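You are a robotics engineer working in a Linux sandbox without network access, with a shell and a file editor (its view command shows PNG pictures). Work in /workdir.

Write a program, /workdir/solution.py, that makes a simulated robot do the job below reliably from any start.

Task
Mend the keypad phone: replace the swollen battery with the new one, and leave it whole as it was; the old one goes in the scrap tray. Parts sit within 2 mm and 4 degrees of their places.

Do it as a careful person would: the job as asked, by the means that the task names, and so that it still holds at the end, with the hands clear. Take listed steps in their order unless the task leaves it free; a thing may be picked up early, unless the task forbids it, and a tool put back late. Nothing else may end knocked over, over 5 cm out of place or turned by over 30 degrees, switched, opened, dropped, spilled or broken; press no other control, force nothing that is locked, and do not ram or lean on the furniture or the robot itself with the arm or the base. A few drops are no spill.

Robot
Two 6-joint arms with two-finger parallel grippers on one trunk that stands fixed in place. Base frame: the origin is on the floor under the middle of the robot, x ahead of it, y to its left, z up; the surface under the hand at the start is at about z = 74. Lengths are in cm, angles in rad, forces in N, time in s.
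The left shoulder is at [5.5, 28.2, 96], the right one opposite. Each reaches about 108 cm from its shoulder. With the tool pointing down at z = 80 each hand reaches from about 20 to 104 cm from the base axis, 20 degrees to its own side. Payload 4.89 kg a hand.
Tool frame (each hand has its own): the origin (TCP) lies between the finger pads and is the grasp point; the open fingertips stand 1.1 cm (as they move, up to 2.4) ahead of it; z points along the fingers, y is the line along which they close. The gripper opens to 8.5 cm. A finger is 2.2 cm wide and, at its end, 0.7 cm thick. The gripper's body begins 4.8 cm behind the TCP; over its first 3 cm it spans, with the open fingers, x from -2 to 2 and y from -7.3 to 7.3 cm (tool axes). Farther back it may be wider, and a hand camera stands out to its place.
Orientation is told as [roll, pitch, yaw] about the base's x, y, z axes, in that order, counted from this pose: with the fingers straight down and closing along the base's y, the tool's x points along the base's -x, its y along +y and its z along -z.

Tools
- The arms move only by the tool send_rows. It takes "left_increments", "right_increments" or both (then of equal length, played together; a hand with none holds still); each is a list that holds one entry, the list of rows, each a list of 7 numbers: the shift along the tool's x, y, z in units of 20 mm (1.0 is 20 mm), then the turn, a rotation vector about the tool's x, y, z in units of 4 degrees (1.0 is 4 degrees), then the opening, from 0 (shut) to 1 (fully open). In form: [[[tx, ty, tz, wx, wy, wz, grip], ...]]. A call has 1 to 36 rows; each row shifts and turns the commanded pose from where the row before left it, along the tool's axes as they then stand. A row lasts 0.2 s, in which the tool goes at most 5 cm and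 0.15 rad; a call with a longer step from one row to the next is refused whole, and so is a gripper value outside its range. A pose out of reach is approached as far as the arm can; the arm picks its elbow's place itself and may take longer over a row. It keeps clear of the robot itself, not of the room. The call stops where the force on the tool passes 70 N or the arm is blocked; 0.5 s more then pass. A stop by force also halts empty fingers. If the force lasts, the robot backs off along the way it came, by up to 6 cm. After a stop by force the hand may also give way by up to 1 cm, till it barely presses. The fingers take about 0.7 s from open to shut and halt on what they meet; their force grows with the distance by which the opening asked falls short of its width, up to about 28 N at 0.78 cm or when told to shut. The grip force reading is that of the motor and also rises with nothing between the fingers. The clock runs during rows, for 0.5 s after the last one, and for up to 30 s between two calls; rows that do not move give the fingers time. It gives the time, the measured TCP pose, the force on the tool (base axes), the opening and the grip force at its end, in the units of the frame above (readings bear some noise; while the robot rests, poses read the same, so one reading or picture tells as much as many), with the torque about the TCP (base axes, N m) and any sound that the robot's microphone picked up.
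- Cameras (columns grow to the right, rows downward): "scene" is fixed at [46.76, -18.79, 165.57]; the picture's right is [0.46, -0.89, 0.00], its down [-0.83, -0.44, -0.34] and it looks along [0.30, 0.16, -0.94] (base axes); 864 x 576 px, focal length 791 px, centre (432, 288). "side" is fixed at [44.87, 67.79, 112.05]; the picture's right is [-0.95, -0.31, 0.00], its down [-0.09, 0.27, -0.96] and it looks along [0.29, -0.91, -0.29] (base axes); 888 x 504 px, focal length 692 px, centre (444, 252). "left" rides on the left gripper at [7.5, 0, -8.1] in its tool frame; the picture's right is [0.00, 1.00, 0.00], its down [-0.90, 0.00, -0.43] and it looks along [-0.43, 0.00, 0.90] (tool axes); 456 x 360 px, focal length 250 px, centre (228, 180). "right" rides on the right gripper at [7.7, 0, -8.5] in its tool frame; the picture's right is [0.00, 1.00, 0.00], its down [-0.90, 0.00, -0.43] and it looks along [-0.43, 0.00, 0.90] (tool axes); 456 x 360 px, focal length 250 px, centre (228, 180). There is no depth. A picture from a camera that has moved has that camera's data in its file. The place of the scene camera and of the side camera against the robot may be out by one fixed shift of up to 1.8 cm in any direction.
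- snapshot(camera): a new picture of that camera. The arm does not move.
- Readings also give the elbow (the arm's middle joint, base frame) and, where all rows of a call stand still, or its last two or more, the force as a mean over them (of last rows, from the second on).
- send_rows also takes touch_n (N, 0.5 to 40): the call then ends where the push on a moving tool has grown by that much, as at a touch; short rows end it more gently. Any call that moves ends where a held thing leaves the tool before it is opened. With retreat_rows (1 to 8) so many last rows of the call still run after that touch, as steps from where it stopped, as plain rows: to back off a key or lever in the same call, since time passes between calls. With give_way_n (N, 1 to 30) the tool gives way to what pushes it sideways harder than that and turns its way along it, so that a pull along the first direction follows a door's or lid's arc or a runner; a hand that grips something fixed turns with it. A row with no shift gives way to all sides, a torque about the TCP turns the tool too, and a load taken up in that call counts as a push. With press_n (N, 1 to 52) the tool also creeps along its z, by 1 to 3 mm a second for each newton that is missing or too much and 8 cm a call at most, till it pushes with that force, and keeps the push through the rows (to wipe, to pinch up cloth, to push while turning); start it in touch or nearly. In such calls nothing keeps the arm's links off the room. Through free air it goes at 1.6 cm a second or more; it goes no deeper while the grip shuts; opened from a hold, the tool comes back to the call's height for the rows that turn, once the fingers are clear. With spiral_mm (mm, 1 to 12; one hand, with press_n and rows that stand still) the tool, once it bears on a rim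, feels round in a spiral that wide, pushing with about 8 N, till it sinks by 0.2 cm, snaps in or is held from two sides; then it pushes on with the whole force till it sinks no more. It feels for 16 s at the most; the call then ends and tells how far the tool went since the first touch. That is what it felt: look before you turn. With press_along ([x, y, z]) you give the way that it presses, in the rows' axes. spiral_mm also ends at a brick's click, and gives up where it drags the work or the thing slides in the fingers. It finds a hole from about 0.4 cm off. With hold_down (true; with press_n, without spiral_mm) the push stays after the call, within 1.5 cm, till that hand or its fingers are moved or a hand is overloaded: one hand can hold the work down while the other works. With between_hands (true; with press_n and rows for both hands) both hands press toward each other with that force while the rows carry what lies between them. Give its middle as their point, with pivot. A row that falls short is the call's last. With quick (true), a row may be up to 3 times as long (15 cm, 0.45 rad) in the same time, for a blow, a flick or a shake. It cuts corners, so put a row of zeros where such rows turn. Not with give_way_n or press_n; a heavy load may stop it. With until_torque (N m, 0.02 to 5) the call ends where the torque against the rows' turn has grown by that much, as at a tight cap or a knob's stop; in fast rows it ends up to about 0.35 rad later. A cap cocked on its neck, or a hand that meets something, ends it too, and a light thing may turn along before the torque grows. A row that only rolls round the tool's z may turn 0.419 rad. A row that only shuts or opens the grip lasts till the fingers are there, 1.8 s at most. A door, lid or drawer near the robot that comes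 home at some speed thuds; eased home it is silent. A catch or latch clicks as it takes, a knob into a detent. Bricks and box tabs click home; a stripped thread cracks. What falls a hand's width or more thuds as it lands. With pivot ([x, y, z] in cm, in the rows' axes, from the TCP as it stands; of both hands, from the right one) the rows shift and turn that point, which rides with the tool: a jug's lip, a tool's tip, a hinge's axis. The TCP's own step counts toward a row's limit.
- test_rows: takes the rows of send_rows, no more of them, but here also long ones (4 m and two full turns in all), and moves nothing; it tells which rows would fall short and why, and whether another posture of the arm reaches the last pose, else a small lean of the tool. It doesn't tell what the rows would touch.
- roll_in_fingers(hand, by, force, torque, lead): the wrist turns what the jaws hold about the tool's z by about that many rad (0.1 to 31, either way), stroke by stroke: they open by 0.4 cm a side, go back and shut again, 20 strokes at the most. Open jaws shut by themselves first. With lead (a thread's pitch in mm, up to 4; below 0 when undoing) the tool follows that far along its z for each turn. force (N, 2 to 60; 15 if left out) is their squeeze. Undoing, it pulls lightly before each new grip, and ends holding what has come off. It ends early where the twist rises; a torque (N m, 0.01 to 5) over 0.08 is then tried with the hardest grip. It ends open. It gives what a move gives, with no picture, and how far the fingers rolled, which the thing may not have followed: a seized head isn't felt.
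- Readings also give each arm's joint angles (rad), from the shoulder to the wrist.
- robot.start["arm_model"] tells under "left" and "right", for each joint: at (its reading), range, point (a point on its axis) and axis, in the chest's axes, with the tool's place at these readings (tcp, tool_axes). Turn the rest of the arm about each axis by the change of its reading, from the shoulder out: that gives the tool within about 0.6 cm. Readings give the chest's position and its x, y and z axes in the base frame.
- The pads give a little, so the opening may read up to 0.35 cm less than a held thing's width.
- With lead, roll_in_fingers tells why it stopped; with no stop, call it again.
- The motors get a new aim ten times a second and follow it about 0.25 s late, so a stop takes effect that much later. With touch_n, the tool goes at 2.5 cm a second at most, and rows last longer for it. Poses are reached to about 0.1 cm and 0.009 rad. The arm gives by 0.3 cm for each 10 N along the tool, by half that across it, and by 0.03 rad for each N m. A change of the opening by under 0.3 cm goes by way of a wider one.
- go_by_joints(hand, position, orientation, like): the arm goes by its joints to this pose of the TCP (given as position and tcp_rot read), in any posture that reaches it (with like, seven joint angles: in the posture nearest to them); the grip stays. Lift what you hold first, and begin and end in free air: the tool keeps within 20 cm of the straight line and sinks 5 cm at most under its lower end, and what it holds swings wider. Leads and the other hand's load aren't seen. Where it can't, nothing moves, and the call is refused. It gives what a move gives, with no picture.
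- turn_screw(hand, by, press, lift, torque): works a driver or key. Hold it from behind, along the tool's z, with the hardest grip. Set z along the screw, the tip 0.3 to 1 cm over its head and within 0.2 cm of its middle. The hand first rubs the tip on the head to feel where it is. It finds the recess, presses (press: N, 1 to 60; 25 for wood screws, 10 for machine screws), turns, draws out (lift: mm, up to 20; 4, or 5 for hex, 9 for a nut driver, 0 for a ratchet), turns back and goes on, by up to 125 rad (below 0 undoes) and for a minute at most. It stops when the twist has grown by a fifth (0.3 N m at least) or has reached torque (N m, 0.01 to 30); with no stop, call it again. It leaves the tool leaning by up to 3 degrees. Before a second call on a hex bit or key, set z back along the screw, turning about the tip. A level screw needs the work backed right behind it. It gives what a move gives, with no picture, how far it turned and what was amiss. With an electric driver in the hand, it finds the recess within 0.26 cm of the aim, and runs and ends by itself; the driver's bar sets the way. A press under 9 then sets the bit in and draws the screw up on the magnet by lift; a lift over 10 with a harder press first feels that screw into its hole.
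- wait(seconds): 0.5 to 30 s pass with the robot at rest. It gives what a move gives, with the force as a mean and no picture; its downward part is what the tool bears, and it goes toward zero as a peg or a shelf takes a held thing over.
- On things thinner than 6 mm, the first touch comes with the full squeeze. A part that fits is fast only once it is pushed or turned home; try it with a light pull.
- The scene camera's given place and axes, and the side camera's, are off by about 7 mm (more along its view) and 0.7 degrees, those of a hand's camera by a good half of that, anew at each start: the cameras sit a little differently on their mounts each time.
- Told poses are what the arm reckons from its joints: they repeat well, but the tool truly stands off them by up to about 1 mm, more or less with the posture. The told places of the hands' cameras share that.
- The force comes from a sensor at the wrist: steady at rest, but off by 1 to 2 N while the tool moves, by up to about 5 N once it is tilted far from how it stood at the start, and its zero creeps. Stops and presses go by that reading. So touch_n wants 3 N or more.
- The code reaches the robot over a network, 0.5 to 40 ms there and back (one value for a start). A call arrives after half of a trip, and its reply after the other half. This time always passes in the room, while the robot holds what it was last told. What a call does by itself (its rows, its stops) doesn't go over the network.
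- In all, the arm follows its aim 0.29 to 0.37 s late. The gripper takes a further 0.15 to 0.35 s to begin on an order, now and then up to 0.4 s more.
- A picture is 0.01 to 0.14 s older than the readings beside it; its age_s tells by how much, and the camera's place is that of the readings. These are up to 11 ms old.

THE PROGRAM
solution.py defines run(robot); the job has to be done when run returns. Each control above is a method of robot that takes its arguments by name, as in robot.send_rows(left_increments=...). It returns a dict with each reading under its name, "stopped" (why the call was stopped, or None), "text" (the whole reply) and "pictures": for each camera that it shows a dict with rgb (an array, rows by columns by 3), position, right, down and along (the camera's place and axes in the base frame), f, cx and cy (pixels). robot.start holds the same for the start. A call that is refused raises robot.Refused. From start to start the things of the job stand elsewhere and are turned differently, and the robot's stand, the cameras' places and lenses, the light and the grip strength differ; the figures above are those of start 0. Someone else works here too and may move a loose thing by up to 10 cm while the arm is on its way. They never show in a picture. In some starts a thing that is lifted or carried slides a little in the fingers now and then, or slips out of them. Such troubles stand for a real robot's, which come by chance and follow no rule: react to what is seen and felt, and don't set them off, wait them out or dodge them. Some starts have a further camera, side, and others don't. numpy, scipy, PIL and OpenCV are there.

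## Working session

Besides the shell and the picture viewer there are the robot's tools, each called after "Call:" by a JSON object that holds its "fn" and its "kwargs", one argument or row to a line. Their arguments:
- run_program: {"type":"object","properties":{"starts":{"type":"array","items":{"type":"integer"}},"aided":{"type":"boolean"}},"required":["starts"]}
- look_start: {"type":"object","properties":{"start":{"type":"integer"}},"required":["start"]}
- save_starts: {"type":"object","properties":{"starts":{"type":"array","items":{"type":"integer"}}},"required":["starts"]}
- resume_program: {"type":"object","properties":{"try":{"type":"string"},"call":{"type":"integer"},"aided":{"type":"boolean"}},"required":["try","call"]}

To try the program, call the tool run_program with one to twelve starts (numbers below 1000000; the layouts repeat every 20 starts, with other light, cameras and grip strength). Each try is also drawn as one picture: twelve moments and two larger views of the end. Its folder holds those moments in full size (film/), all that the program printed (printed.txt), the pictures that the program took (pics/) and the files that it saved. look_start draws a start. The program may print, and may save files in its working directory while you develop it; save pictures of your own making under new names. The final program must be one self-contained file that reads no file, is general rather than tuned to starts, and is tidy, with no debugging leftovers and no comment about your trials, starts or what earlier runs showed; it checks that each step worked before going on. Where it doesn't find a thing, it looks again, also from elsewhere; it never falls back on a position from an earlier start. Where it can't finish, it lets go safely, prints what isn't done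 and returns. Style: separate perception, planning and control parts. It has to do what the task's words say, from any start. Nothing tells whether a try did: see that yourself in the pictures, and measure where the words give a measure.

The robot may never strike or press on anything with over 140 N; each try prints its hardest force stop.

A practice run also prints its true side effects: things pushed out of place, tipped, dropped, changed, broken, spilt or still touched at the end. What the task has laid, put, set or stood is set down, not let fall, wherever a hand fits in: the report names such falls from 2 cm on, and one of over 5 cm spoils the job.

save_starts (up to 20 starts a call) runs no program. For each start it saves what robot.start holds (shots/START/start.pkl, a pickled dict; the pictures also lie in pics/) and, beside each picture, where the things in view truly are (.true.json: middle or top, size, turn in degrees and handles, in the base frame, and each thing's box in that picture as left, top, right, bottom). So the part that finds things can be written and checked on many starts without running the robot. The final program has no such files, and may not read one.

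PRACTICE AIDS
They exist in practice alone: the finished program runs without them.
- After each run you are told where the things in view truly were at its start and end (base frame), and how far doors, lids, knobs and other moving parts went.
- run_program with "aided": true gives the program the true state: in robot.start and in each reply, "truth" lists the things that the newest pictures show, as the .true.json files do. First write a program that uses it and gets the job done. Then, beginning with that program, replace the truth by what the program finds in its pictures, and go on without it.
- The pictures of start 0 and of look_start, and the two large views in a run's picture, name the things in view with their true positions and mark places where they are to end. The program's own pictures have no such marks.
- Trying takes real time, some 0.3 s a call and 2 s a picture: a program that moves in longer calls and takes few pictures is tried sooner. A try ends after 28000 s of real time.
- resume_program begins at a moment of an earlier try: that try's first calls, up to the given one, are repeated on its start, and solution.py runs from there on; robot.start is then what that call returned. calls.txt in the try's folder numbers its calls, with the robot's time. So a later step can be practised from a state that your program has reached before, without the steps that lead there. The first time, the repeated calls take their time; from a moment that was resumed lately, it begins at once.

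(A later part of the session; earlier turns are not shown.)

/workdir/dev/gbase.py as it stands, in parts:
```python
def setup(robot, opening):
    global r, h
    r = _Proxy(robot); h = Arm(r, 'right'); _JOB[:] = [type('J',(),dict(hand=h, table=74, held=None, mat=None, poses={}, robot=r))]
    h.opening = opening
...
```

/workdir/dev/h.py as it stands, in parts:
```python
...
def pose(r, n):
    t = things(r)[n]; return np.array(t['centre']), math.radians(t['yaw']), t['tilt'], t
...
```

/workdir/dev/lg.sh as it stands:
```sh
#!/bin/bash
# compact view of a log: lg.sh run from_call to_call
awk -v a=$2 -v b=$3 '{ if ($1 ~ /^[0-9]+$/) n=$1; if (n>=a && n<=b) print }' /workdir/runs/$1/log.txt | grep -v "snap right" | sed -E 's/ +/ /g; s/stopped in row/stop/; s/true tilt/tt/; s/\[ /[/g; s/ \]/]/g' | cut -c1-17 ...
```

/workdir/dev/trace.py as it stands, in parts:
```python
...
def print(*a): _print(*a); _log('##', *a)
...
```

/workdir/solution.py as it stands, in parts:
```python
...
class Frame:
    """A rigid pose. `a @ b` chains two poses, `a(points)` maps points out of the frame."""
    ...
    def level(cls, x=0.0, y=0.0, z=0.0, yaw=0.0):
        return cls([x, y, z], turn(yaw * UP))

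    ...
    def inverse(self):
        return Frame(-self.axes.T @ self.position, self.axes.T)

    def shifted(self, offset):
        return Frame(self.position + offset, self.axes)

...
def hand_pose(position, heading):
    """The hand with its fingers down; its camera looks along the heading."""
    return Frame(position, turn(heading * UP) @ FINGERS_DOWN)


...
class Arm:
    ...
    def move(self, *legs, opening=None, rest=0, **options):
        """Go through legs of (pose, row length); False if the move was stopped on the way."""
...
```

Call:
{"fn": "run_program", "kwargs": {
  "starts": [20,21,22,23,24,25,26,27,28,29],
  "aided": true
}}

```text
start 20: the program ran to its end; ended at 184 s after 111 calls; force stops 0; side effects: none; picture: runs/061_start20/film.png
truly, at the start (base frame, cm): keypad phone middle [70.4, -7.8, 75.0], turned -107.0 degrees; new battery middle [75.0, 8.5, 75.6], turned -95.0 degrees; yellow back cover middle [70.0, -9.2, 75.5], turned -107.0 degrees; scrap top [77.5, -27.0, 74.4], turned -90.0 degrees; scrap tray middle [77.5, -27.0, 75.2], turned -90.0 degrees; nose piece middle [61.2, 20.0, 75.6], turned -90.0 degrees; collet middle [67.5, 20.0, 75.1], turned -90.0 degrees; ball bearing middle [61.2, 27.0, 75.5], turned -90.0 degrees; chuck body middle [67.5, 27.0, 75.4], turned -90.0 degrees; grey parts board middle [71.0, 23.5, 75.4], turned -90.0 degrees; knurled chuck nut middle [74.0, 23.5, 75.3], turned -90.0 degrees; tool housing middle [80.5, 20.0, 79.0], turned -90.0 degrees; battery board middle [75.0, 8.5, 74.6], turned -95.0 degrees; winding rod middle [80.6, 26.9, 79.2], turned -90.0 degrees; leaflet middle [100.4, -19.2, 87.3], turned -104.0 degrees
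truly, at the end (base frame, cm): keypad phone middle [70.5, -7.8, 75.0], turned -108.0 degrees; new battery middle [75.0, 8.5, 75.6], turned -95.0 degrees; battery seal middle [61.1, -2.8, 75.5], turned 162.0 degrees; yellow back cover middle [61.0, -2.9, 74.5], turned -107.0 degrees; swollen battery middle [75.0, -18.2, 74.3], turned 134.0 degrees; scrap top [77.5, -27.0, 74.4], turned -90.0 degrees; grey parts board middle [71.0, 53.5, 74.6], turned -90.0 degrees; ball bearing middle [61.2, 27.0, 75.5], turned -90.0 degrees; scrap tray middle [77.5, -27.0, 75.2], turned -90.0 degrees; chuck body middle [67.5, 27.0, 75.4], turned -90.0 degrees; gearbox middle [80.5, 50.0, 76.6], turned -90.0 degrees; nose piece middle [61.2, 20.0, 75.6], turned -90.0 degrees
Trying again: the old battery slipped from the fingers.
Trying again: a finger met something beside the old battery.
Trying again: a finger met something beside the old battery.
Trying again: a finger met something beside the old battery.
Trying again: a finger met something beside the old battery.
Trying again: a finger met something beside the old battery.
Trying again: a finger met something beside the old battery.
Trying again: a finger met something beside the old battery.
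Trying again: a finger met something beside the old battery.
Trying again: a finger met something beside the old battery.
Stopped at putting the old battery in the scrap tray: it failed too often.
Not done: putting the old battery in the scrap tray; fitting the new battery; fitting the seal; fitting the back cover.

start 21: the program ran to its end; ended at 206 s after 119 calls; force stops 0; side effects: none; picture: runs/061_start21/film.png
truly, at the start (base frame, cm): keypad phone middle [64.8, -8.1, 75.0], turned -67.0 degrees; new battery middle [63.9, 8.8, 75.6], turned -108.0 degrees; yellow back cover middle [65.4, -9.4, 75.5], turned -67.0 degrees; scrap top [72.5, -22.0, 74.4], turned -90.0 degrees; nose piece middle [56.2, 25.0, 75.6], turned -90.0 degrees; battery board middle [63.9, 8.8, 74.6], turned -108.0 degrees; ball bearing middle [56.2, 32.0, 75.5], turned -90.0 degrees; chuck body middle [62.5, 32.0, 75.4], turned -90.0 degrees; grey parts board middle [66.0, 28.5, 75.4], turned -90.0 degrees; tool housing middle [75.5, 25.0, 79.0], turned -90.0 degrees; knurled chuck nut middle [69.0, 28.5, 75.3], turned -90.0 degrees; winding rod middle [75.6, 31.9, 79.2], turned -90.0 degrees; scrap tray middle [72.5, -22.0, 75.2], turned -90.0 degrees
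truly, at the end (base frame, cm): keypad phone middle [64.6, -8.1, 75.0], turned -66.0 degrees; new battery middle [65.2, -9.4, 75.3], turned -66.0 degrees; yellow back cover middle [65.2, -9.4, 75.5], turned -66.0 degrees; swollen battery middle [72.4, -22.0, 74.7], turned 90.0 degrees; scrap top [72.5, -22.0, 74.4], turned -90.0 degrees; ball bearing middle [56.2, 32.0, 75.5], turned -90.0 degrees; grey parts board middle [66.0, 58.5, 74.6], turned -90.0 degrees; chuck body middle [62.5, 32.0, 75.4], turned -90.0 degrees; nose piece middle [56.2, 25.0, 75.6], turned -90.0 degrees; gearbox middle [75.5, 55.0, 76.6], turned -90.0 degrees; scrap tray middle [72.5, -22.0, 75.2], turned -90.0 degrees; collet middle [62.5, 25.0, 75.1], turned -90.0 degrees; grey parts board middle [66.0, 28.5, 75.4], turned -90.0 degrees; knurled chuck nut middle [69.0, 28.5, 75.3], turned -90.0 degrees; winding rod middle [75.6, 31.9, 79.2], turned -90.0 degrees; cleaned phone frame middle [76.0, -67.3, 75.7], turned -90.0 degrees
The phone has its new battery and is closed; the old one is in the scrap tray.

start 22: the program ran to its end; ended at 244 s after 141 calls; force stops 0; side effects: none; picture: runs/061_start22/film.png
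truly, at the start (base frame, cm): keypad phone middle [73.6, 3.0, 75.0], turned -120.0 degrees; new battery middle [77.2, 19.8, 75.6], turned -119.0 degrees; yellow back cover middle [72.9, 1.8, 75.5], turned -120.0 degrees; scrap top [77.5, -12.0, 74.4], turned -90.0 degrees; nose piece middle [61.2, 35.0, 75.6], turned -90.0 degrees; ball bearing middle [61.2, 42.0, 75.5], turned -90.0 degrees; collet middle [67.5, 35.0, 75.1], turned -90.0 degrees; chuck body middle [67.5, 42.0, 75.4], turned -90.0 degrees; grey parts board middle [71.0, 38.5, 75.4], turned -90.0 degrees; knurled chuck nut middle [74.0, 38.5, 75.3], turned -90.0 degrees; tool housing middle [80.5, 35.0, 79.0], turned -90.0 degrees; winding rod middle [80.6, 41.9, 79.2], turned -90.0 degrees; battery board middle [77.2, 19.8, 74.6], turned -119.0 degrees; scrap tray middle [77.5, -12.0, 75.2], turned -90.0 degrees
truly, at the end (base frame, cm): keypad phone middle [78.8, 1.1, 75.0], turned -122.0 degrees; new battery middle [78.0, -0.1, 75.3], turned -122.0 degrees; yellow back cover middle [78.0, -0.1, 75.5], turned -122.0 degrees; swollen battery middle [77.5, -12.0, 74.7], turned 89.0 degrees; scrap top [77.5, -12.0, 74.4], turned -90.0 degrees; ball bearing middle [61.2, 42.0, 75.5], turned -90.0 degrees; nose piece middle [61.2, 35.0, 75.6], turned -90.0 degrees; chuck body middle [67.5, 42.0, 75.4], turned -90.0 degrees; collet middle [67.5, 35.0, 75.1], turned -90.0 degrees; grey parts board middle [71.0, 38.5, 75.4], turned -90.0 degrees; grey parts board middle [71.0, 68.5, 74.6], turned -90.0 degrees; knurled chuck nut middle [74.0, 38.5, 75.3], turned -90.0 degrees; winding rod middle [80.6, 41.9, 79.2], turned -90.0 degrees; cleaned phone frame middle [81.0, -57.3, 75.7], turned -90.0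 degrees
The phone has its new battery and is closed; the old one is in the scrap tray.

start 23: the program ran to its end; ended at 233 s after 133 calls; force stops 0; side effects: none; picture: runs/061_start23/film.png
truly, at the start (base frame, cm): keypad phone middle [68.8, -3.9, 75.0], turned -117.0 degrees; new battery middle [62.9, 10.6, 75.6], turned -71.0 degrees; yellow back cover middle [68.1, -5.1, 75.5], turned -117.0 degrees; scrap top [72.5, -22.0, 74.4], turned -90.0 degrees; winding rod middle [75.6, 31.9, 79.2], turned -90.0 degrees; tool housing middle [75.5, 25.0, 79.0], turned -90.0 degrees; knurled chuck nut middle [69.0, 28.5, 75.3], turned -90.0 degrees; chuck body middle [62.5, 32.0, 75.4], turned -90.0 degrees; grey parts board middle [66.0, 28.5, 75.4], turned -90.0 degrees; collet middle [62.5, 25.0, 75.1], turned -90.0 degrees; ball bearing middle [56.2, 32.0, 75.5], turned -90.0 degrees; nose piece middle [56.2, 25.0, 75.6], turned -90.0 degrees; scrap tray middle [72.5, -22.0, 75.2], turned -90.0 degrees; leaflet middle [93.4, 43.5, 87.3], turned -90.0 degrees; battery board middle [62.9, 10.6, 74.6], turned -71.0 degrees; gearbox middle [75.5, 55.0, 76.6], turned -90.0 degrees
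truly, at the end (base frame, cm): keypad phone middle [68.6, -4.3, 75.0], turned -118.0 degrees; new battery middle [67.9, -5.5, 75.3], turned -118.0 degrees; yellow back cover middle [67.9, -5.5, 75.5], turned -118.0 degrees; swollen battery middle [73.9, -21.4, 74.7], turned 93.0 degrees; scrap top [72.5, -22.0, 74.4], turned -90.0 degrees; ball bearing middle [56.2, 32.0, 75.5], turned -90.0 degrees; grey parts board middle [66.0, 58.5, 74.6], turned -90.0 degrees; chuck body middle [62.5, 32.0, 75.4], turned -90.0 degrees; nose piece middle [56.2, 25.0, 75.6], turned -90.0 degrees; gearbox middle [75.5, 55.0, 76.6], turned -90.0 degrees; scrap tray middle [72.5, -22.0, 75.2], turned -90.0 degrees; collet middle [62.5, 25.0, 75.1], turned -90.0 degrees; grey parts board middle [66.0, 28.5, 75.4], turned -90.0 degrees; knurled chuck nut middle [69.0, 28.5, 75.3], turned -90.0 degrees; winding rod middle [75.6, 31.9, 79.2], turned -90.0 degrees
Trying again: the old battery slipped from the fingers.
Trying again: the new battery slipped from the fingers.
The phone has its new battery and is closed; the old one is in the scrap tray.

start 24: the program ran to its end; ended at 202 s after 119 calls; force stops 0; side effects: none; picture: runs/061_start24/film.png
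truly, at the start (base frame, cm): keypad phone middle [79.9, -10.8, 75.0], turned -79.0 degrees; new battery middle [74.3, 3.4, 75.6], turned -104.0 degrees; yellow back cover middle [80.2, -12.2, 75.5], turned -79.0 degrees; scrap top [77.5, -27.0, 74.4], turned -90.0 degrees; nose piece middle [61.2, 20.0, 75.6], turned -90.0 degrees; ball bearing middle [61.2, 27.0, 75.5], turned -90.0 degrees; chuck body middle [67.5, 27.0, 75.4], turned -90.0 degrees; grey parts board middle [71.0, 23.5, 75.4], turned -90.0 degrees; knurled chuck nut middle [74.0, 23.5, 75.3], turned -90.0 degrees; tool housing middle [80.5, 20.0, 79.0], turned -90.0 degrees; winding rod middle [80.6, 26.9, 79.2], turned -90.0 degrees; battery board middle [74.3, 3.4, 74.6], turned -104.0 degrees; scrap tray middle [77.5, -27.0, 75.2], turned -90.0 degrees
truly, at the end (base frame, cm): keypad phone middle [79.6, -10.7, 75.0], turned -79.0 degrees; new battery middle [79.9, -12.0, 75.3], turned -79.0 degrees; yellow back cover middle [79.9, -12.0, 75.5], turned -79.0 degrees; swollen battery middle [77.5, -26.9, 74.7], turned 90.0 degrees; scrap top [77.5, -27.0, 74.4], turned -90.0 degrees; grey parts board middle [71.0, 53.5, 74.6], turned -90.0 degrees; ball bearing middle [61.2, 27.0, 75.5], turned -90.0 degrees; scrap tray middle [77.5, -27.0, 75.2], turned -90.0 degrees; chuck body middle [67.5, 27.0, 75.4], turned -90.0 degrees; gearbox middle [80.5, 50.0, 76.6], turned -90.0 degrees; nose piece middle [61.2, 20.0, 75.6], turned -90.0 degrees
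The phone has its new battery and is closed; the old one is in the scrap tray.

start 25: the program ran to its end; ended at 204 s after 119 calls; force stops 0; side effects: none; picture: runs/061_start25/film.png
truly, at the start (base frame, cm): keypad phone middle [72.4, -5.6, 75.0], turned -81.0 degrees; new battery middle [78.5, 9.7, 75.6], turned -97.0 degrees; yellow back cover middle [72.6, -7.0, 75.5], turned -81.0 degrees; scrap top [77.5, -22.0, 74.4], turned -90.0 degrees; nose piece middle [61.2, 25.0, 75.6], turned -90.0 degrees; collet middle [67.5, 25.0, 75.1], turned -90.0 degrees; ball bearing middle [61.2, 32.0, 75.5], turned -90.0 degrees; chuck body middle [67.5, 32.0, 75.4], turned -90.0 degrees; tool housing middle [80.5, 25.0, 79.0], turned -90.0 degrees; grey parts board middle [71.0, 28.5, 75.4], turned -90.0 degrees; knurled chuck nut middle [74.0, 28.5, 75.3], turned -90.0 degrees; winding rod middle [80.6, 31.9, 79.2], turned -90.0 degrees; battery board middle [78.5, 9.7, 74.6], turned -97.0 degrees; scrap tray middle [77.5, -22.0, 75.2], turned -90.0 degrees
truly, at the end (base frame, cm): keypad phone middle [72.6, -5.3, 75.0], turned -82.0 degrees; new battery middle [72.8, -6.7, 75.3], turned -83.0 degrees; yellow back cover middle [72.7, -6.6, 75.5], turned -82.0 degrees; swollen battery middle [77.7, -22.1, 74.7], turned 91.0 degrees; scrap top [77.5, -22.0, 74.4], turned -90.0 degrees; ball bearing middle [61.2, 32.0, 75.5], turned -90.0 degrees; grey parts board middle [71.0, 58.5, 74.6], turned -90.0 degrees; chuck body middle [67.5, 32.0, 75.4], turned -90.0 degrees; nose piece middle [61.2, 25.0, 75.6], turned -90.0 degrees; scrap tray middle [77.5, -22.0, 75.2], turned -90.0 degrees; collet middle [67.5, 25.0, 75.1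], turned -90.0 degrees; gearbox middle [80.5, 55.0, 76.6], turned -90.0 degrees; grey parts board middle [71.0, 28.5, 75.4], turned -90.0 degrees
The phone has its new battery and is closed; the old one is in the scrap tray.

start 26: the program ran to its end; ended at 204 s after 119 calls; force stops 0; side effects: none; picture: runs/061_start26/film.png
truly, at the start (base frame, cm): keypad phone middle [63.0, -2.6, 75.0], turned -145.0 degrees; new battery middle [50.6, 15.1, 75.6], turned -127.0 degrees; yellow back cover middle [61.9, -3.4, 75.5], turned -145.0 degrees; scrap top [62.5, -17.0, 74.4], turned -90.0 degrees; tool housing middle [65.5, 30.0, 79.0], turned -90.0 degrees; winding rod middle [65.6, 36.9, 79.2], turned -90.0 degrees; battery board middle [50.6, 15.1, 74.6], turned -127.0 degrees; collet middle [52.5, 30.0, 75.1], turned -90.0 degrees; knurled chuck nut middle [59.0, 33.5, 75.3], turned -90.0 degrees; grey parts board middle [56.0, 33.5, 75.4], turned -90.0 degrees; nose piece middle [46.2, 30.0, 75.6], turned -90.0 degrees; chuck body middle [52.5, 37.0, 75.4], turned -90.0 degrees; leaflet middle [84.6, 2.8, 87.3], turned -79.0 degrees; scrap tray middle [62.5, -17.0, 75.2], turned -90.0 degrees; ball bearing middle [46.2, 37.0, 75.5], turned -90.0 degrees; leaflet middle [83.4, 48.5, 87.3], turned -90.0 degrees
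truly, at the end (base frame, cm): keypad phone middle [63.2, -2.4, 75.0], turned -145.0 degrees; new battery middle [62.0, -3.2, 75.3], turned -145.0 degrees; yellow back cover middle [62.0, -3.2, 75.5], turned -144.0 degrees; swollen battery middle [62.5, -17.0, 74.7], turned 90.0 degrees; scrap top [62.5, -17.0, 74.4], turned -90.0 degrees; ball bearing middle [46.2, 37.0, 75.5], turned -90.0 degrees; chuck body middle [52.5, 37.0, 75.4], turned -90.0 degrees; grey parts board middle [56.0, 63.5, 74.6], turned -90.0 degrees; winding rod middle [65.6, 36.9, 79.2], turned -90.0 degrees; gearbox middle [65.5, 60.0, 76.6], turned -90.0 degrees; nose piece middle [46.2, 30.0, 75.6], turned -90.0 degrees; grey parts board middle [56.0, 33.5, 75.4], turned -90.0 degrees; knurled chuck nut middle [59.0, 33.5, 75.3], turned -90.0 degrees; collet middle [52.5, 30.0, 75.1], turned -90.0 degrees; cleaned phone frame middle [66.0, -62.3, 75.7], turned -90.0 degrees; tool housing middle [65.5, 30.0, 79.0], turned -90.0 degrees
The phone has its new battery and is closed; the old one is in the scrap tray.

start 27: the program ran to its end; ended at 250 s after 145 calls; force stops 0; side effects: none; picture: runs/061_start27/film.png
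truly, at the start (base frame, cm): keypad phone middle [71.2, 5.6, 75.0], turned -113.0 degrees; new battery middle [73.0, 20.4, 75.6], turned -108.0 degrees; yellow back cover middle [70.7, 4.3, 75.5], turned -113.0 degrees; scrap top [77.5, -12.0, 74.4], turned -90.0 degrees; nose piece middle [61.2, 35.0, 75.6], turned -90.0 degrees; ball bearing middle [61.2, 42.0, 75.5], turned -90.0 degrees; collet middle [67.5, 35.0, 75.1], turned -90.0 degrees; chuck body middle [67.5, 42.0, 75.4], turned -90.0 degrees; grey parts board middle [71.0, 38.5, 75.4], turned -90.0 degrees; knurled chuck nut middle [74.0, 38.5, 75.3], turned -90.0 degrees; battery board middle [73.0, 20.4, 74.6], turned -108.0 degrees; tool housing middle [80.5, 35.0, 79.0], turned -90.0 degrees; winding rod middle [80.6, 41.9, 79.2], turned -90.0 degrees; scrap tray middle [77.5, -12.0, 75.2], turned -90.0 degrees
truly, at the end (base frame, cm): keypad phone middle [71.3, 5.5, 75.0], turned -112.0 degrees; new battery middle [70.8, 4.2, 75.3], turned -113.0 degrees; yellow back cover middle [70.7, 4.2, 75.5], turned -112.0 degrees; swollen battery middle [77.6, -12.1, 74.7], turned 90.0 degrees; scrap top [77.5, -12.0, 74.4], turned -90.0 degrees; ball bearing middle [61.2, 42.0, 75.5], turned -90.0 degrees; nose piece middle [61.2, 35.0, 75.6], turned -90.0 degrees; chuck body middle [67.5, 42.0, 75.4], turned -90.0 degrees; collet middle [67.5, 35.0, 75.1], turned -90.0 degrees; grey parts board middle [71.0, 38.5, 75.4], turned -90.0 degrees; grey parts board middle [71.0, 68.5, 74.6], turned -90.0 degrees; knurled chuck nut middle [74.0, 38.5, 75.3], turned -90.0 degrees; winding rod middle [80.6, 41.9, 79.2], turned -90.0 degrees; cleaned phone frame middle [81.0, -57.3, 75.7], turned -90.0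 degrees
The phone has its new battery and is closed; the old one is in the scrap tray.

start 28: the program ran to its end; ended at 206 s after 123 calls; force stops 0; side effects: none; picture: runs/061_start28/film.png
truly, at the start (base frame, cm): keypad phone middle [70.9, 12.1, 75.0], turned -62.0 degrees; new battery middle [65.3, 27.0, 75.6], turned -71.0 degrees; yellow back cover middle [71.6, 10.9, 75.5], turned -62.0 degrees; scrap top [72.5, -7.0, 74.4], turned -90.0 degrees; tool housing middle [75.5, 40.0, 79.0], turned -90.0 degrees; nose piece middle [56.2, 40.0, 75.6], turned -90.0 degrees; battery board middle [65.3, 27.0, 74.6], turned -71.0 degrees; knurled chuck nut middle [69.0, 43.5, 75.3], turned -90.0 degrees; grey parts board middle [66.0, 43.5, 75.4], turned -90.0 degrees; winding rod middle [75.6, 46.9, 79.2], turned -90.0 degrees; chuck body middle [62.5, 47.0, 75.4], turned -90.0 degrees; ball bearing middle [56.2, 47.0, 75.5], turned -90.0 degrees; scrap tray middle [72.5, -7.0, 75.2], turned -90.0 degrees; leaflet middle [93.4, 58.5, 87.3], turned -90.0 degrees
truly, at the end (base frame, cm): keypad phone middle [70.3, 12.5, 75.0], turned -60.0 degrees; new battery middle [65.3, 27.0, 75.6], turned -71.0 degrees; battery seal middle [62.2, 6.0, 75.5], turned -152.0 degrees; yellow back cover middle [62.0, 6.0, 74.5], turned -62.0 degrees; swollen battery middle [73.1, 1.9, 74.3], turned -116.0 degrees; scrap top [72.5, -7.0, 74.4], turned -90.0 degrees; ball bearing middle [56.2, 47.0, 75.5], turned -90.0 degrees; nose piece middle [56.2, 40.0, 75.6], turned -90.0 degrees; chuck body middle [62.5, 47.0, 75.4], turned -90.0 degrees; grey parts board middle [66.0, 43.5, 75.4], turned -90.0 degrees; knurled chuck nut middle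 [69.0, 43.5, 75.3], turned -90.0 degrees; winding rod middle [75.6, 46.9, 79.2], turned -90.0 degrees; cleaned phone frame middle [76.0, -52.3, 75.7], turned -90.0 degrees; tool housing middle [75.5, 40.0, 79.0], turned -90.0 degrees; grey parts board middle [66.0, 73.5, 74.6], turned -90.0 degrees; battery board middle [65.3, 27.0, 74.6], turned -71.0 degrees
Trying again: the old battery slipped from the fingers.
Trying again: a finger met something beside the old battery.
Trying again: a finger met something beside the old battery.
Trying again: a finger met something beside the old battery.
Trying again: a finger met something beside the old battery.
Trying again: a finger met something beside the old battery.
Trying again: a finger met something beside the old battery.
Trying again: a finger met something beside the old battery.
Trying again: a finger met something beside the old battery.
Trying again: a finger met something beside the old battery.
Stopped at putting the old battery in the scrap tray: it failed too often.
Not done: putting the old battery in the scrap tray; fitting the new battery; fitting the seal; fitting the back cover.

start 29: the program ran to its end; ended at 255 s after 139 calls; force stops 0; side effects: none; picture: runs/061_start29/film.png
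truly, at the start (base frame, cm): keypad phone middle [65.0, 14.1, 75.0], turned -88.0 degrees; new battery middle [78.3, 23.5, 75.6], turned -103.0 degrees; yellow back cover middle [65.1, 12.7, 75.5], turned -88.0 degrees; scrap top [79.2, 4.1, 74.4], turned 74.0 degrees; nose piece middle [61.2, 40.0, 75.6], turned -90.0 degrees; ball bearing middle [61.2, 47.0, 75.5], turned -90.0 degrees; chuck body middle [67.5, 47.0, 75.4], turned -90.0 degrees; grey parts board middle [71.0, 43.5, 75.4], turned -90.0 degrees; knurled chuck nut middle [74.0, 43.5, 75.3], turned -90.0 degrees; tool housing middle [80.5, 40.0, 79.0], turned -90.0 degrees; winding rod middle [80.6, 46.9, 79.2], turned -90.0 degrees; battery board middle [78.3, 23.5, 74.6], turned -103.0 degrees; scrap tray middle [79.2, 4.1, 75.2], turned 74.0 degrees
truly, at the end (base frame, cm): keypad phone middle [65.0, 14.1, 75.0], turned -89.0 degrees; new battery middle [65.1, 12.7, 75.3], turned -89.0 degrees; yellow back cover middle [65.1, 12.7, 75.5], turned -89.0 degrees; swollen battery middle [79.1, 4.0, 74.7], turned 74.0 degrees; scrap top [79.2, 4.1, 74.4], turned 74.0 degrees; ball bearing middle [61.2, 47.0, 75.5], turned -90.0 degrees; nose piece middle [61.2, 40.0, 75.6], turned -90.0 degrees; chuck body middle [67.5, 47.0, 75.4], turned -90.0 degrees; grey parts board middle [71.0, 43.5, 75.4], turned -90.0 degrees; knurled chuck nut middle [74.0, 43.5, 75.3], turned -90.0 degrees; cleaned phone frame middle [81.0, -52.3, 75.7], turned -90.0 degrees; winding rod middle [80.6, 46.9, 79.2], turned -90.0 degrees; grey parts board middle [71.0, 73.5, 74.6], turned -90.0 degrees; tool housing middle [80.5, 40.0, 79.0], turned -90.0 degrees
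The phone has its new battery and is closed; the old one is in the scrap tray.
```

```bash
cd /workdir; python3 dev/sm.py 061
```

```text
061_start20 COV <pop> 0.00 COV LOO <pop> FREE across FREE liftoff FREE SCRAP !left@69 [@70 the old battery slipped from the fingers.] SCRAP [@76 a finger met something beside the old battery.] SCRAP [@80 a finger met something beside the old battery.] SCRAP [@84 a finger met something beside the old battery.] SCRAP [@88 a finger met something beside the old battery.] SCRAP [@92 a finger met something beside the old battery.] SCRAP [@96 a finger met something beside the old battery.] SCRAP [@100 a finger met something beside the old battery.] SCRAP [@104 a finger met something beside the old battery.] SCRAP [@108 a finger met something beside the old battery.] [@109 Stopped at putting the old battery in the scrap tray: it failed too often.] [@109 Not done: putting the old battery in the scrap tray; fitting the new battery; fitting the seal; fitting the back cover.]
061_start21 COV <pop> 0.05 COV LOO <pop> FREE across FREE liftoff FREE SCRAP 0.01 SCRAP NB 0.07 NB SE 0.60 SE press <snap | stopped> SE BC <snap | stopped> -0.01 BC
061_start22 COV <pop> 0.05 COV LOO <pop> FREE across FREE liftoff FREE SCRAP 0.02 SCRAP NB fetch layout 0.01 NB 0.12 NB SE 0.66 SE press <snap | stopped> SE BC <snap | stopped> -0.01 BC
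061_start23 COV <pop> 0.04 COV LOO <pop> FREE across FREE liftoff FREE SCRAP !left@69 [@70 the old battery slipped from the fingers.] SCRAP NB !left@78 [@79 the new battery slipped from the fingers.] NB layout 0.44 NB 0.04 NB SE 0.51 SE press <snap | stopped> SE BC <snap | stopped> -0.07 BC
061_start24 COV <pop> 0.05 COV LOO <pop> FREE across FREE liftoff FREE SCRAP 0.00 SCRAP NB 0.13 NB SE 0.58 SE press <snap | stopped> SE BC <snap | stopped> 0.04 BC
061_start25 COV <pop> 0.02 COV LOO <pop> FREE across FREE liftoff FREE SCRAP 0.01 SCRAP NB 0.09 NB SE 0.61 SE press <snap | stopped> SE BC <snap | stopped> 0.02 BC
061_start26 COV !STOP@20 <pop> 0.03 COV LOO <pop> FREE across FREE liftoff FREE SCRAP 0.00 SCRAP NB -0.00 NB SE 0.61 SE press <snap | stopped> SE BC <snap | stopped> -0.01 BC
061_start27 COV <pop> 0.02 COV LOO <pop> FREE across FREE liftoff FREE SCRAP -0.04 SCRAP NB fetch layout 0.03 NB 0.07 NB SE 0.61 SE press <snap | stopped> SE BC <snap | stopped> 0.01 BC
061_start28 COV <pop> -0.01 COV LOO <pop> FREE across FREE liftoff !left@59 FREE liftoff FREE SCRAP !left@80 [@81 the old battery slipped from the fingers.] SCRAP [@87 a finger met something beside the old battery.] SCRAP [@92 a finger met something beside the old battery.] SCRAP [@96 a finger met something beside the old battery.] SCRAP [@100 a finger met something beside the old battery.] SCRAP [@104 a finger met something beside the old battery.] SCRAP [@108 a finger met something beside the old battery.] SCRAP [@112 a finger met something beside the old battery.] SCRAP [@116 a finger met something beside the old battery.] SCRAP [@120 a finger met something beside the old battery.] [@121 Stopped at putting the old battery in the scrap tray: it failed too often.] [@121 Not done: putting the old battery in the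 scrap tray; fitting the new battery; fitting the seal; fitting the back cover.]
061_start29 COV <pop> 0.01 COV LOO <pop> FREE across FREE liftoff FREE SCRAP 0.02 SCRAP NB fetch layout 0.01 NB 0.10 NB SE 0.66 SE press <snap | stopped> SE BC <snap | stopped> -0.00 BC
```

```bash
cd /workdir; dev/lg.sh 061_start20 67 77 | cut -c1-220; echo; dev/lg.sh 061_start23 67 90 | cut -c1-220; echo; dev/lg.sh 061_start26 19 22 | cut -c1-260; echo; dev/lg.sh 061_start28 56 66 | cut -c1-220
```

```text
 67 [123.3] r n=11 touch_n p=[70.25 -9.24 77.33] F=[0.2 -0.2 0.4] w=6.64 gf=0.1 
 68 [125.4] r n=1 p=[70.24 -9.23 77.35] F=[-0.3 -0.2 0.] w=5.6 gf=23.1 
 69 [127.9] r n=13 p=[76.03 -20.21 79.14] F=[-0.5 0.3 0.2] w=2.24 gf=1.5 stop 10 the held thing left the tool; the commanded pose is now the measured one
 70 [129.5] r n=1 p=[76. -20.09 79.05] F=[0.2 0. 0.2] w=0.0 gf=18.7 
## Trying again: the old battery slipped from the fingers.
let_go
 71 [130.4] r n=1 p=[76. -20.12 80.93] F=[-0.1 -0.2 -0.2] w=0.0 gf=18.6 
scrap_old_battery
 72 [131.4] r n=2 p=[76. -20.05 80.94] F=[0.3 0.3 0.] w=8.53 gf=0.0 
 find old battery: [75.02 -18.28 74.] yaw 134.0 tilt 0.0 ERR [-0.07 0.04 -0.] +0.0 tt 0 q=[1.0]
 74 [132.8] r n=3 p=[75. -18.27 81.01] F=[0.2 -0.1 -0.3] w=8.53 gf=0.1 
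 find old battery: [75.04 -18.27 74.] yaw 134.3 tilt 0.0 ERR [-0.08 0.02 -0.] +0.3 tt 0 q=[1.0]
 find scrap tray: [77.62 -27.13 74.] yaw -0.0 tilt 0.0 ERR [0.13 0.12 -0.] -0.0 tt 0 q=[1.0]
take old battery
 76 [135.6] r n=14 touch_n p=[75.06 -18.27 78.09] F=[-0.6 0.8 1.] w=6.64 gf=0.2 stop 11 TOUCH
## Trying again: a finger met something beside the old battery.
let_go
 77 [136.7] r n=2 p=[75.04 -18.27 80.97] F=[-0.2 0.5 -0.7] w=6.64 gf=0.1 
scrap_old_battery

 67 [123.5] r n=11 touch_n p=[68.27 -5.24 77.28] F=[0.2 -0.5 1.1] w=6.62 gf=0.2 
 68 [125.5] r n=1 p=[68.26 -5.24 77.28] F=[0.5 -0.6 1.1] w=5.62 gf=23.1 
 69 [128.8] r n=13 p=[74.18 -22.15 79.01] F=[0.1 -0.1 0.9] w=0.14 gf=1.4 stop 13 the held thing left the tool; the commanded pose is now the measured one
 70 [129.8] r n=1 p=[74.16 -22.14 78.99] F=[-0.3 -0.1 0.8] w=0.0 gf=17.4 
## Trying again: the old battery slipped from the fingers.
let_go
 71 [130.7] r n=1 p=[74.16 -22.13 80.98] F=[0.3 -0.4 0.4] w=0.0 gf=17.0 
scrap_old_battery
 72 [131.8] r n=2 p=[74.16 -22.13 81.] F=[-0.2 -0.1 0.1] w=8.53 gf=0.2 
 find old battery: [73.99 -21.53 74.38] yaw 92.6 tilt 0.0 ERR [-0.14 -0.09 -0.02] -0.4 tt 0 q=[1.0]
 find scrap tray: [72.51 -22.12 73.98] yaw -0.4 tilt 0.0 ERR [0.12 0.01 -0.02] -0.4 tt 0 q=[1.0]
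fit new battery
 74 [135.6] r n=15 p=[62.64 10.53 80.91] F=[0.3 -1.1 -0.1] w=8.5 gf=0.1 
 find new battery: [62.88 10.54 75.28] yaw -71.7 tilt 0.0 ERR [0.05 -0.04 -0.02] -0.7 tt 0 q=[0.93, 0.93, 0.93, 0.93, 0.93]
take new battery
 76 [138.4] r n=10 touch_n p=[62.9 10.54 77.69] F=[0. -0.5 0.9] w=5.0 gf=0.1 
 77 [140.4] r n=1 p=[62.9 10.55 77.7] F=[0.2 -0.6 0.5] w=3.6 gf=23.0 
insert new battery
 78 [142.4] r n=11 p=[66.18 5.2 79.28] F=[0.3 -0.7 0.] w=0.0 gf=17.3 stop 8 the held thing left the tool; the commanded pose is now the measured one
 79 [143.3] r n=1 p=[66.14 5.26 79.26] F=[0.2 -0.2 0.4] w=0.0 gf=17.3 
## Trying again: the new battery slipped from the fingers.
let_go
 80 [144.2] r n=1 p=[66.16 5.28 80.97] F=[0. -0.9 -0.4] w=0.0 gf=17.5 
fit new battery
 81 [146.0] r n=2 p=[66.08 5.25 80.97] F=[0.2 -0.3 -0.4] w=8.5 gf=0.0 
 find new battery: [63.08 10.13 75.36] yaw -73.9 tilt 0.4 ERR [0.09 0.06 0.06] +0.1 tt 0 q=[0.48, 0.48, 0.43, 0.48, 0.48, 0.93]
 83 [147.7] r n=4 p=[63.09 10.21 80.95] F=[1.4 -0.7 0.] w=8.5 gf=0.0 
 find new battery: [63.05 10.11 75.4] yaw -74.0 tilt 0.6 ERR [0.1 0.03 0.1] +0.0 tt 0 q=[0.43, 0.48, 0.43, 0.43, 0.41, 0.33, 0.41, 0.33, 0.43, 0.41, 0.93]
lay_out new battery
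take new battery
 85 [150.8] r n=11 touch_n p=[63.03 10.09 77.27] F=[0.3 0.4 0.6] w=5.0 gf=0.0 
 86 [152.8] r n=1 p=[63.02 10.11 77.28] F=[0.4 0.3 1.] w=3.6 gf=22.7 
lower
 87 [156.9] r n=17 p=[58.78 -16.26 78.8] F=[0.5 -0.3 0.3] w=3.6 gf=22.7 
 88 [159.6] r n=17 touch_n p=[58.76 -16.28 76.29] F=[0.5 -0.7 1.] w=3.6 gf=22.6 stop 11 TOUCH
 -> lower 0.43630731949264145 
 89 [160.9] r n=1 p=[58.76 -16.28 76.29] F=[0.5 -0.4 0.6] w=5.0 gf=0.1 
 90 [162.2] r n=3 p=[58.75 -16.26 80.95] F=[1. -0.5 0.4] w=5.0 gf=0.0 
fit new battery

 find phone: [61.95 -3.41 73.98] yaw -145.2 tilt 0.0 ERR [-0.07 0.06 -0.02] -0.2 tt 0 q=[1.0]
 20 [34.5] l n=15 touch_n p=[67.35 1.36 78.99] F=[-0.5 0.9 -1.1] w=0.28 gf=0.1 stop 6 the force on the tool changed by as much as was asked (hand on the other arm); the comman
 21 [36.8] l n=5 p=[67.38 1.32 78.66] F=[-2.5 1.2 12.6] w=0.0 gf=8.3 
take back cover
 22 [40.0] r n=13 touch_n p=[61.9 -3.48 77.16] F=[0.5 0.6 0.3] w=7.03 gf=0.1 

 56 [101.3] r n=13 p=[70.98 11.35 80.93] F=[0.4 -0.1 -0.6] w=7.52 gf=0.1 
 57 [104.6] r n=13 touch_n p=[70.99 11.36 76.08] F=[0.5 -0.4 -0.4] w=7.52 gf=0.2 
 58 [105.8] r n=1 p=[70.98 11.34 76.07] F=[0.1 -0.5 -0.6] w=6.31 gf=2.8 
 59 [106.8] r n=6 p=[71.02 11.31 76.81] F=[1.1 -0.1 -0.4] w=6.52 gf=0.0 stop 3 the held thing left the tool; the commanded pose is now the measured one
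 60 [108.3] r n=4 touch_n p=[70.99 11.32 76.11] F=[0. -0.2 0.2] w=6.24 gf=1.0 
 61 [109.6] r n=1 p=[70.99 11.32 76.1] F=[0.5 -0.1 0.] w=7.52 gf=0.0 
 62 [110.8] r n=3 p=[70.97 11.31 81.] F=[0.4 0.2 -0.4] w=7.52 gf=0.1 
free_old_battery
 63 [116.5] r n=25 p=[70.98 11.3 80.98] F=[0.2 -0.2 -0.3] w=8.53 gf=0.1 
 find old battery: None q=[0.0, 0.0, 0.0, 0.0, 0.0, 0.0, 0.0, 0.0, 0.0, 0.0, 0.0]
 65 [120.0] r n=13 p=[70.97 11.3 81.] F=[0.3 0. -0.4] w=8.53 gf=0.1 
 find seal: [71.07 11.31 75.21] yaw -149.0 tilt 0.0 ERR [-0.07 0.03 0.01] +0.0 tt 0 q=[1.0]
 find phone: [71.06 11.31 74.01] yaw -59.4 tilt 0.0 ERR [-0.08 0.11 0.01] +0.6 tt 0 q=[1.0]
 find back cover: [62.13 6.04 74.01] yaw -61.9 tilt 0.0 ERR [-0.02 0.05 0.01] +0.1 tt 0 q=[1.0]
lift_seal_off
```

```bash
cd /workdir; cat dev/gbase.py dev/g3.py; cat dev/lg.sh
```

```text
def setup(robot, opening):
    global r, h
    r = _Proxy(robot); h = Arm(r, 'right'); _JOB[:] = [type('J',(),dict(hand=h, table=74, held=None, mat=None, poses={}, robot=r))]
    h.opening = opening
def S(tag):
    r.snapshot(camera='right')
    t = r.truth.get('battery seal'); b = r.truth.get('keypad phone')
    print(tag, 't', round(r.last['clock'],1), 'p', h.pose.position, 'w', h.width, 'gf', r.last['right_grip_force'], 'F', r.last['right_force'], 'seal', t and (h.pose.inverse()(t['centre']), t['foot_top_z'], t['size'], t['yaw'], t['tilt']), 'ph', b and b['centre'], h.heard)
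    return t and Frame.level(*t['centre'][:2], t['foot_top_z'][0], math.radians(t['yaw']))
def raw(*steps):
    """steps: (target, opening) one row each"""
    rows = []
    for target, opening in steps:
        rows.append([*map(float, h.rows(h.aim, target, 5.0)[0]), opening/FULLY_OPEN]); h.aim = target; h.opening = opening
    h.read(r.send_rows(right_increments=[rows]))
def trial(L, dx, pre, gx, peel):
    h.move((h.aim.at_height(81), STEADY), opening=7.0)
    r.snapshot(camera='right'); t = r.truth['keypad phone']
    ph = Frame.level(*t['centre'][:2], 74.0, math.radians(-109.3)) @ Frame.level(1.4)
    m = Mat.__new__(Mat); m.high = np.array([200,0,0.])
    hold = hold_down_pose(ph, m).shifted(dx*ph.axes[:,0])
    L.move((hold.shifted(0.7*UP), STEADY), opening=0.3); L.feel_down(hold, 0.7, 0.7); L.move((L.aim.shifted(-pre*UP), CREEP))
    g = ph @ IN_PHONE @ Frame.level(gx) @ grasp(COVER, 5.4)
    h.move((g.at_height(81), STEADY), (g, SLOW)); h.set_opening(0.0)
    out = [f"dx {dx} pre {pre} gx {gx} peel {peel}: L{r.last['left_force'][2]:.0f}"]
    pivot = ph @ Frame.level(4.8, 0, 1.0)
    for k in range(1, 9):
        tgt = pivot @ Frame([0,0,0], turn([0, peel*k/8, 0])) @ pivot.inverse() @ g
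        h.move((tgt.at_height(g.z+0.25*k), 0.13))
        out.append(f"{r.last['right_force'][2]:.1f}/{np.array(r.last['right_ft_torque'])@ph.axes[:,1]:.2f}/L{r.last['left_force'][2]:.0f}")
        if 'pop' in h.heard: out.append('POP'); break
    h.move((g.shifted(0.3*UP), SLOW)); h.feel_down(g, 0.3); out.append(h.heard[:12]); h.set_opening(7.0)
    L.move((L.aim.shifted(1.2*UP), SLOW))
    print(' '.join(out))
def run(robot):
    setup(robot, 8.5)
    L = Arm(r, 'left'); L.opening = 0.3
    for a in ((0, 0.4, 0, 0), (0, 0.9, 0, 0), (0.3, 0.4, 0, 0), (0, 0.4, 0, 0.2), (0, 0.4, -1.2, 0), (0.3, 0.7, -1.0, 0.15)): trial(L, *a)
#!/bin/bash
# compact view of a log: lg.sh run from_call to_call
awk -v a=$2 -v b=$3 '{ if ($1 ~ /^[0-9]+$/) n=$1; if (n>=a && n<=b) print }' /workdir/runs/$1/log.txt | grep -v "snap right" | sed -E 's/ +/ /g; s/stopped in row/stop/; s/true tilt/tt/; s/\[ /[/g; s/ \]/]/g' | cut -c1-175
```

```bash
cd /workdir; grep -l "other arm" runs/*/log.txt; grep -h "other arm" runs/*/log.txt | cut -c1-250; dev/lg.sh 061_start26 15 25 | cut -c1-200;  dev/lg.sh 061_start26 35 40 | cut -c1-200; dev/lg.sh 060_start6 17 22 | cut -c1-200; ls runs/061_start26/film runs/061_start26/pics | head -50
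```

```text
runs/036_start0/log.txt
runs/061_start26/log.txt
   21 [35.7] r n=11 touch_n p=[69.95 -9.15 80.23] F=[ 0.2 -0.5 -0.5] w=7.06 gf=0.1 stopped in row 5 the force on the tool changed by as much as was asked (hand on the other arm); the commanded pose now lies on the row's line, as far along as the tool
   47 [84.0] r n=11 touch_n p=[69.93 -9.2  80.11] F=[ 0.1 -0.1  0. ] w=6.98 gf=0.0 stopped in row 6 the force on the tool changed by as much as was asked (hand on the other arm); the commanded pose now lies on the row's line, as far along as the tool
   57 [101.2] r n=11 touch_n p=[69.82 -9.12 80.07] F=[ 0.5 -0.9 -0.2] w=7.06 gf=0.1 stopped in row 6 the force on the tool changed by as much as was asked (hand on the other arm); the commanded pose now lies on the row's line, as far along as the too
   67 [120.9] r n=11 touch_n p=[69.88 -9.15 80.06] F=[ 0.  -0.6 -0.1] w=7.06 gf=0.1 stopped in row 6 the force on the tool changed by as much as was asked (hand on the other arm); the commanded pose now lies on the row's line, as far along as the too
   77 [138.6] r n=11 touch_n p=[69.9  -9.09 80.31] F=[-0.1 -0.4 -0.3] w=7.06 gf=0.0 stopped in row 5 the force on the tool changed by as much as was asked (hand on the other arm); the commanded pose now lies on the row's line, as far along as the too
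   87 [156.1] r n=11 touch_n p=[69.88 -9.15 80.06] F=[ 0.1 -0.6 -0.4] w=7.06 gf=0.0 stopped in row 6 the force on the tool changed by as much as was asked (hand on the other arm); the commanded pose now lies on the row's line, as far along as the too
   20 [34.5] l n=15 touch_n p=[67.35  1.36 78.99] F=[-0.5  0.9 -1.1] w=0.28 gf=0.1 stopped in row 6 the force on the tool changed by as much as was asked (hand on the other arm); the commanded pose now lies on the row's line, as far along as the tool
 15 [27.4] r n=11 p=[62.45 -2.58 80.95] F=[0.5 0.2 0.] w=8.51 gf=0.1 
 find phone: [61.94 -3.41 73.98] yaw -145.3 tilt 0.0 ERR [-0.07 0.06 -0.02] -0.3 tt 0 q=[1.0]
pull_out back cover
 17 [31.1] l n=15 p=[68.58 5.87 87.47] F=[-0.7 -0.9 0.4] w=0.28 gf=0.0 
 18 [32.7] l n=5 p=[67.47 1.47 79.64] F=[2. 6.4 4.6] w=0.28 gf=0.1 
 find phone: [61.95 -3.41 73.98] yaw -145.2 tilt 0.0 ERR [-0.07 0.06 -0.02] -0.2 tt 0 q=[1.0]
 20 [34.5] l n=15 touch_n p=[67.35 1.36 78.99] F=[-0.5 0.9 -1.1] w=0.28 gf=0.1 stop 6 the force on the tool changed by as much as was asked (hand on the other arm); the comman
 21 [36.8] l n=5 p=[67.38 1.32 78.66] F=[-2.5 1.2 12.6] w=0.0 gf=8.3 
take back cover
 22 [40.0] r n=13 touch_n p=[61.9 -3.48 77.16] F=[0.5 0.6 0.3] w=7.03 gf=0.1 
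 23 [42.0] r n=1 p=[61.86 -3.43 77.21] F=[-2.4 1.7 0.5] w=5.4 gf=45.0 
 24 [44.6] r n=10 p=[61.88 -3.47 78.63] F=[0.2 -0.2 -0.5] w=5.4 gf=43.5 heard: pop
 25 [46.4] l n=6 p=[68.56 5.87 86.86] F=[-0.6 -0.7 0.1] w=1.01 gf=0.1 
 35 [65.2] l n=15 p=[68.66 6.04 87.33] F=[-0.9 -0.5 -0.3] w=0.2 gf=0.0 
 36 [66.8] l n=5 p=[67.38 1.35 79.31] F=[-0.7 -0.6 0.1] w=0.2 gf=0.0 
 find phone: [61.97 -3.42 73.98] yaw -144.9 tilt 0.0 ERR [-0.09 0.08 -0.02] +0.1 tt 0 q=[0.94, 0.94, 0.94, 0.94, 0.94]
 38 [69.1] l n=14 touch_n p=[67.39 1.38 78.7] F=[-0.9 -0.2 0.6] w=0.2 gf=0.0 stop 8 TOUCH
 39 [70.7] l n=5 p=[67.42 1.42 78.67] F=[-7.6 3.3 20.2] w=0.0 gf=8.0 
take seal
 40 [73.3] r n=10 touch_n p=[61.91 -3.44 77.47] F=[0.2 -0.1 0.4] w=5.49 gf=0.0 
 17 [27.5] r n=11 p=[62.51 -3.29 80.97] F=[0.2 -0.3 0.6] w=8.52 gf=0.2 
 find phone: [61.82 -3.38 74.01] yaw -145.4 tilt 0.0 ERR [0.02 -0.04 0.01] -0.4 tt 0 q=[1.0]
pull_out back cover
 19 [31.4] l n=16 p=[69.41 5.5 87.46] F=[-0.6 0.3 0.5] w=0.23 gf=0.1 
 20 [33.0] l n=5 p=[67.42 1.18 79.37] F=[0.3 0. 0.4] w=0.23 gf=0.0 
 find phone: [61.82 -3.39 74.01] yaw -145.4 tilt 0.0 ERR [0.02 -0.03 0.01] -0.4 tt 0 q=[0.98]
 22 [35.5] l n=14 touch_n p=[67.43 1.23 78.69] F=[0.5 0.2 0.7] w=0.23 gf=0.0 stop 10 TOUCH
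runs/061_start26/film:
00_0s.png
01_16s.png
02_27s.png
03_46s.png
04_65s.png
05_76s.png
06_97s.png
07_111s.png
08_132s.png
09_159s.png
10_178s.png
11_204s.png

runs/061_start26/pics:
000_left.json
000_left.png
000_right.json
000_right.png
000_scene.json
000_scene.png
000_side.json
000_side.png
002_scene.json
002_scene.png
004_right.json
004_right.png
010_right.json
010_right.png
012_right.json
012_right.png
015_right.json
015_right.png
017_right.json
017_right.png
020_right.json
020_right.png
024_right.json
024_right.png
041_right.json
041_right.png
043_right.json
043_right.png
047_right.json
047_right.png
062_right.json
062_right.png
070_right.json
070_right.png
082_right.json
```

```bash
cd /workdir; cat > dev/g4.py <<'EOF'
def run(robot):
    setup(robot, 8.5)
    ph = Frame.level(61.95, -3.41, 74.0, math.radians(-145.2))
    for opening in (8.5, 7.0, 5.5):
        for z in (81.0, 80.0, 78.8, 77.4):
            if opening < 7 and z < 78: z = 77.6
            start = hand_pose([*ph([1.5, 0, 0])[:2], z], ph.yaw + math.pi)
            h.move((start, 1.0), opening=opening, rest=2)
            ok = h.move((start.shifted(-4.0*ph.axes[:,0]), 0.2), touch_n=3.0)
            print(opening, z, 'free' if ok else 'touch', round(-ph.inverse()(h.pose.position)[0], 2), r.last['right_force'], r.last['left_force'], (r.last['stopped'] or '')[-40:])
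            h.move((start, 1.0))
EOF
cat src/*.py dev/trace.py dev/gbase.py dev/g4.py > solution.py
```

```text
(no output)
```

Call:
{"fn": "resume_program", "kwargs": {
  "try": "061_start26",
  "call": 21,
  "aided": true
}}

```text
start 26: the program ran to its end; ended at 107 s after 36 calls; force stops 0; side effects: none; picture: runs/062_start26/film.png
truly, at the start (base frame, cm): keypad phone middle [63.0, -2.6, 75.0], turned -145.0 degrees; new battery middle [50.6, 15.1, 75.6], turned -127.0 degrees; yellow back cover middle [61.9, -3.4, 75.5], turned -145.0 degrees; scrap top [62.5, -17.0, 74.4], turned -90.0 degrees; tool housing middle [65.5, 30.0, 79.0], turned -90.0 degrees; winding rod middle [65.6, 36.9, 79.2], turned -90.0 degrees; battery board middle [50.6, 15.1, 74.6], turned -127.0 degrees; collet middle [52.5, 30.0, 75.1], turned -90.0 degrees; knurled chuck nut middle [59.0, 33.5, 75.3], turned -90.0 degrees; grey parts board middle [56.0, 33.5, 75.4], turned -90.0 degrees; nose piece middle [46.2, 30.0, 75.6], turned -90.0 degrees; chuck body middle [52.5, 37.0, 75.4], turned -90.0 degrees; leaflet middle [84.6, 2.8, 87.3], turned -79.0 degrees; scrap tray middle [62.5, -17.0, 75.2], turned -90.0 degrees; ball bearing middle [46.2, 37.0, 75.5], turned -90.0 degrees; leaflet middle [83.4, 48.5, 87.3], turned -90.0 degrees
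truly, at the end (base frame, cm): keypad phone middle [63.0, -2.7, 75.0], turned -145.0 degrees; new battery middle [50.6, 15.1, 75.6], turned -127.0 degrees; yellow back cover middle [61.9, -3.5, 75.5], turned -145.0 degrees; scrap top [62.5, -17.0, 74.4], turned -90.0 degrees; scrap tray middle [62.5, -17.0, 75.2], turned -90.0 degrees; leaflet middle [84.6, 2.8, 87.3], turned -79.0 degrees; battery board middle [50.6, 15.1, 74.6], turned -127.0 degrees; tool housing middle [65.5, 30.0, 79.0], turned -90.0 degrees; collet middle [52.5, 30.0, 75.1], turned -90.0 degrees; knurled chuck nut middle [59.0, 33.5, 75.3], turned -90.0 degrees; grey parts board middle [56.0, 33.5, 75.4], turned -90.0 degrees; winding rod middle [65.6, 36.9, 79.2], turned -90.0 degrees; nose piece middle [46.2, 30.0, 75.6], turned -90.0 degrees; chuck body middle [52.5, 37.0, 75.4], turned -90.0 degrees; ball bearing middle [46.2, 37.0, 75.5], turned -90.0 degrees
8.5 81.0 touch 0.88 [0.0, 0.0, 0.0] [-0.6, -1.1, -0.6] row's line, as far along as the tool got
8.5 80.0 touch 0.4 [-0.1, -0.1, 0.1] [-0.5, -0.9, -0.2] row's line, as far along as the tool got
8.5 78.8 touch 0.44 [0.1, 0.1, 0.2] [-0.3, -0.9, -0.3] row's line, as far along as the tool got
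8.5 77.4 touch 0.56 [-0.6, -0.5, -0.2] [0.1, -0.2, 0.0] row's line, as far along as the tool got
7.0 81.0 touch 1.13 [-0.3, -0.4, 0.5] [-0.2, -0.1, -0.3] row's line, as far along as the tool got
7.0 80.0 touch 0.51 [-0.3, 0.0, 0.2] [-0.6, -0.6, -0.5] row's line, as far along as the tool got
7.0 78.8 touch 0.7 [-0.6, -0.5, 0.1] [-0.4, 0.0, -0.9] row's line, as far along as the tool got
7.0 77.4 touch 0.58 [0.2, 0.2, 0.1] [-0.6, -0.9, -0.1] row's line, as far along as the tool got
5.5 81.0 touch 1.19 [0.2, 0.0, -0.4] [-0.5, -0.7, -0.4] row's line, as far along as the tool got
5.5 80.0 touch 0.67 [0.0, 0.1, 0.0] [-0.3, -0.6, -0.2] row's line, as far along as the tool got
5.5 78.8 touch 0.75 [-0.3, -0.3, 0.2] [-0.1, -0.7, -0.8] row's line, as far along as the tool got
5.5 77.6 touch 1.0 [0.0, -0.3, 0.2] [-0.4, -0.8, -0.5] row's line, as far along as the tool got
```

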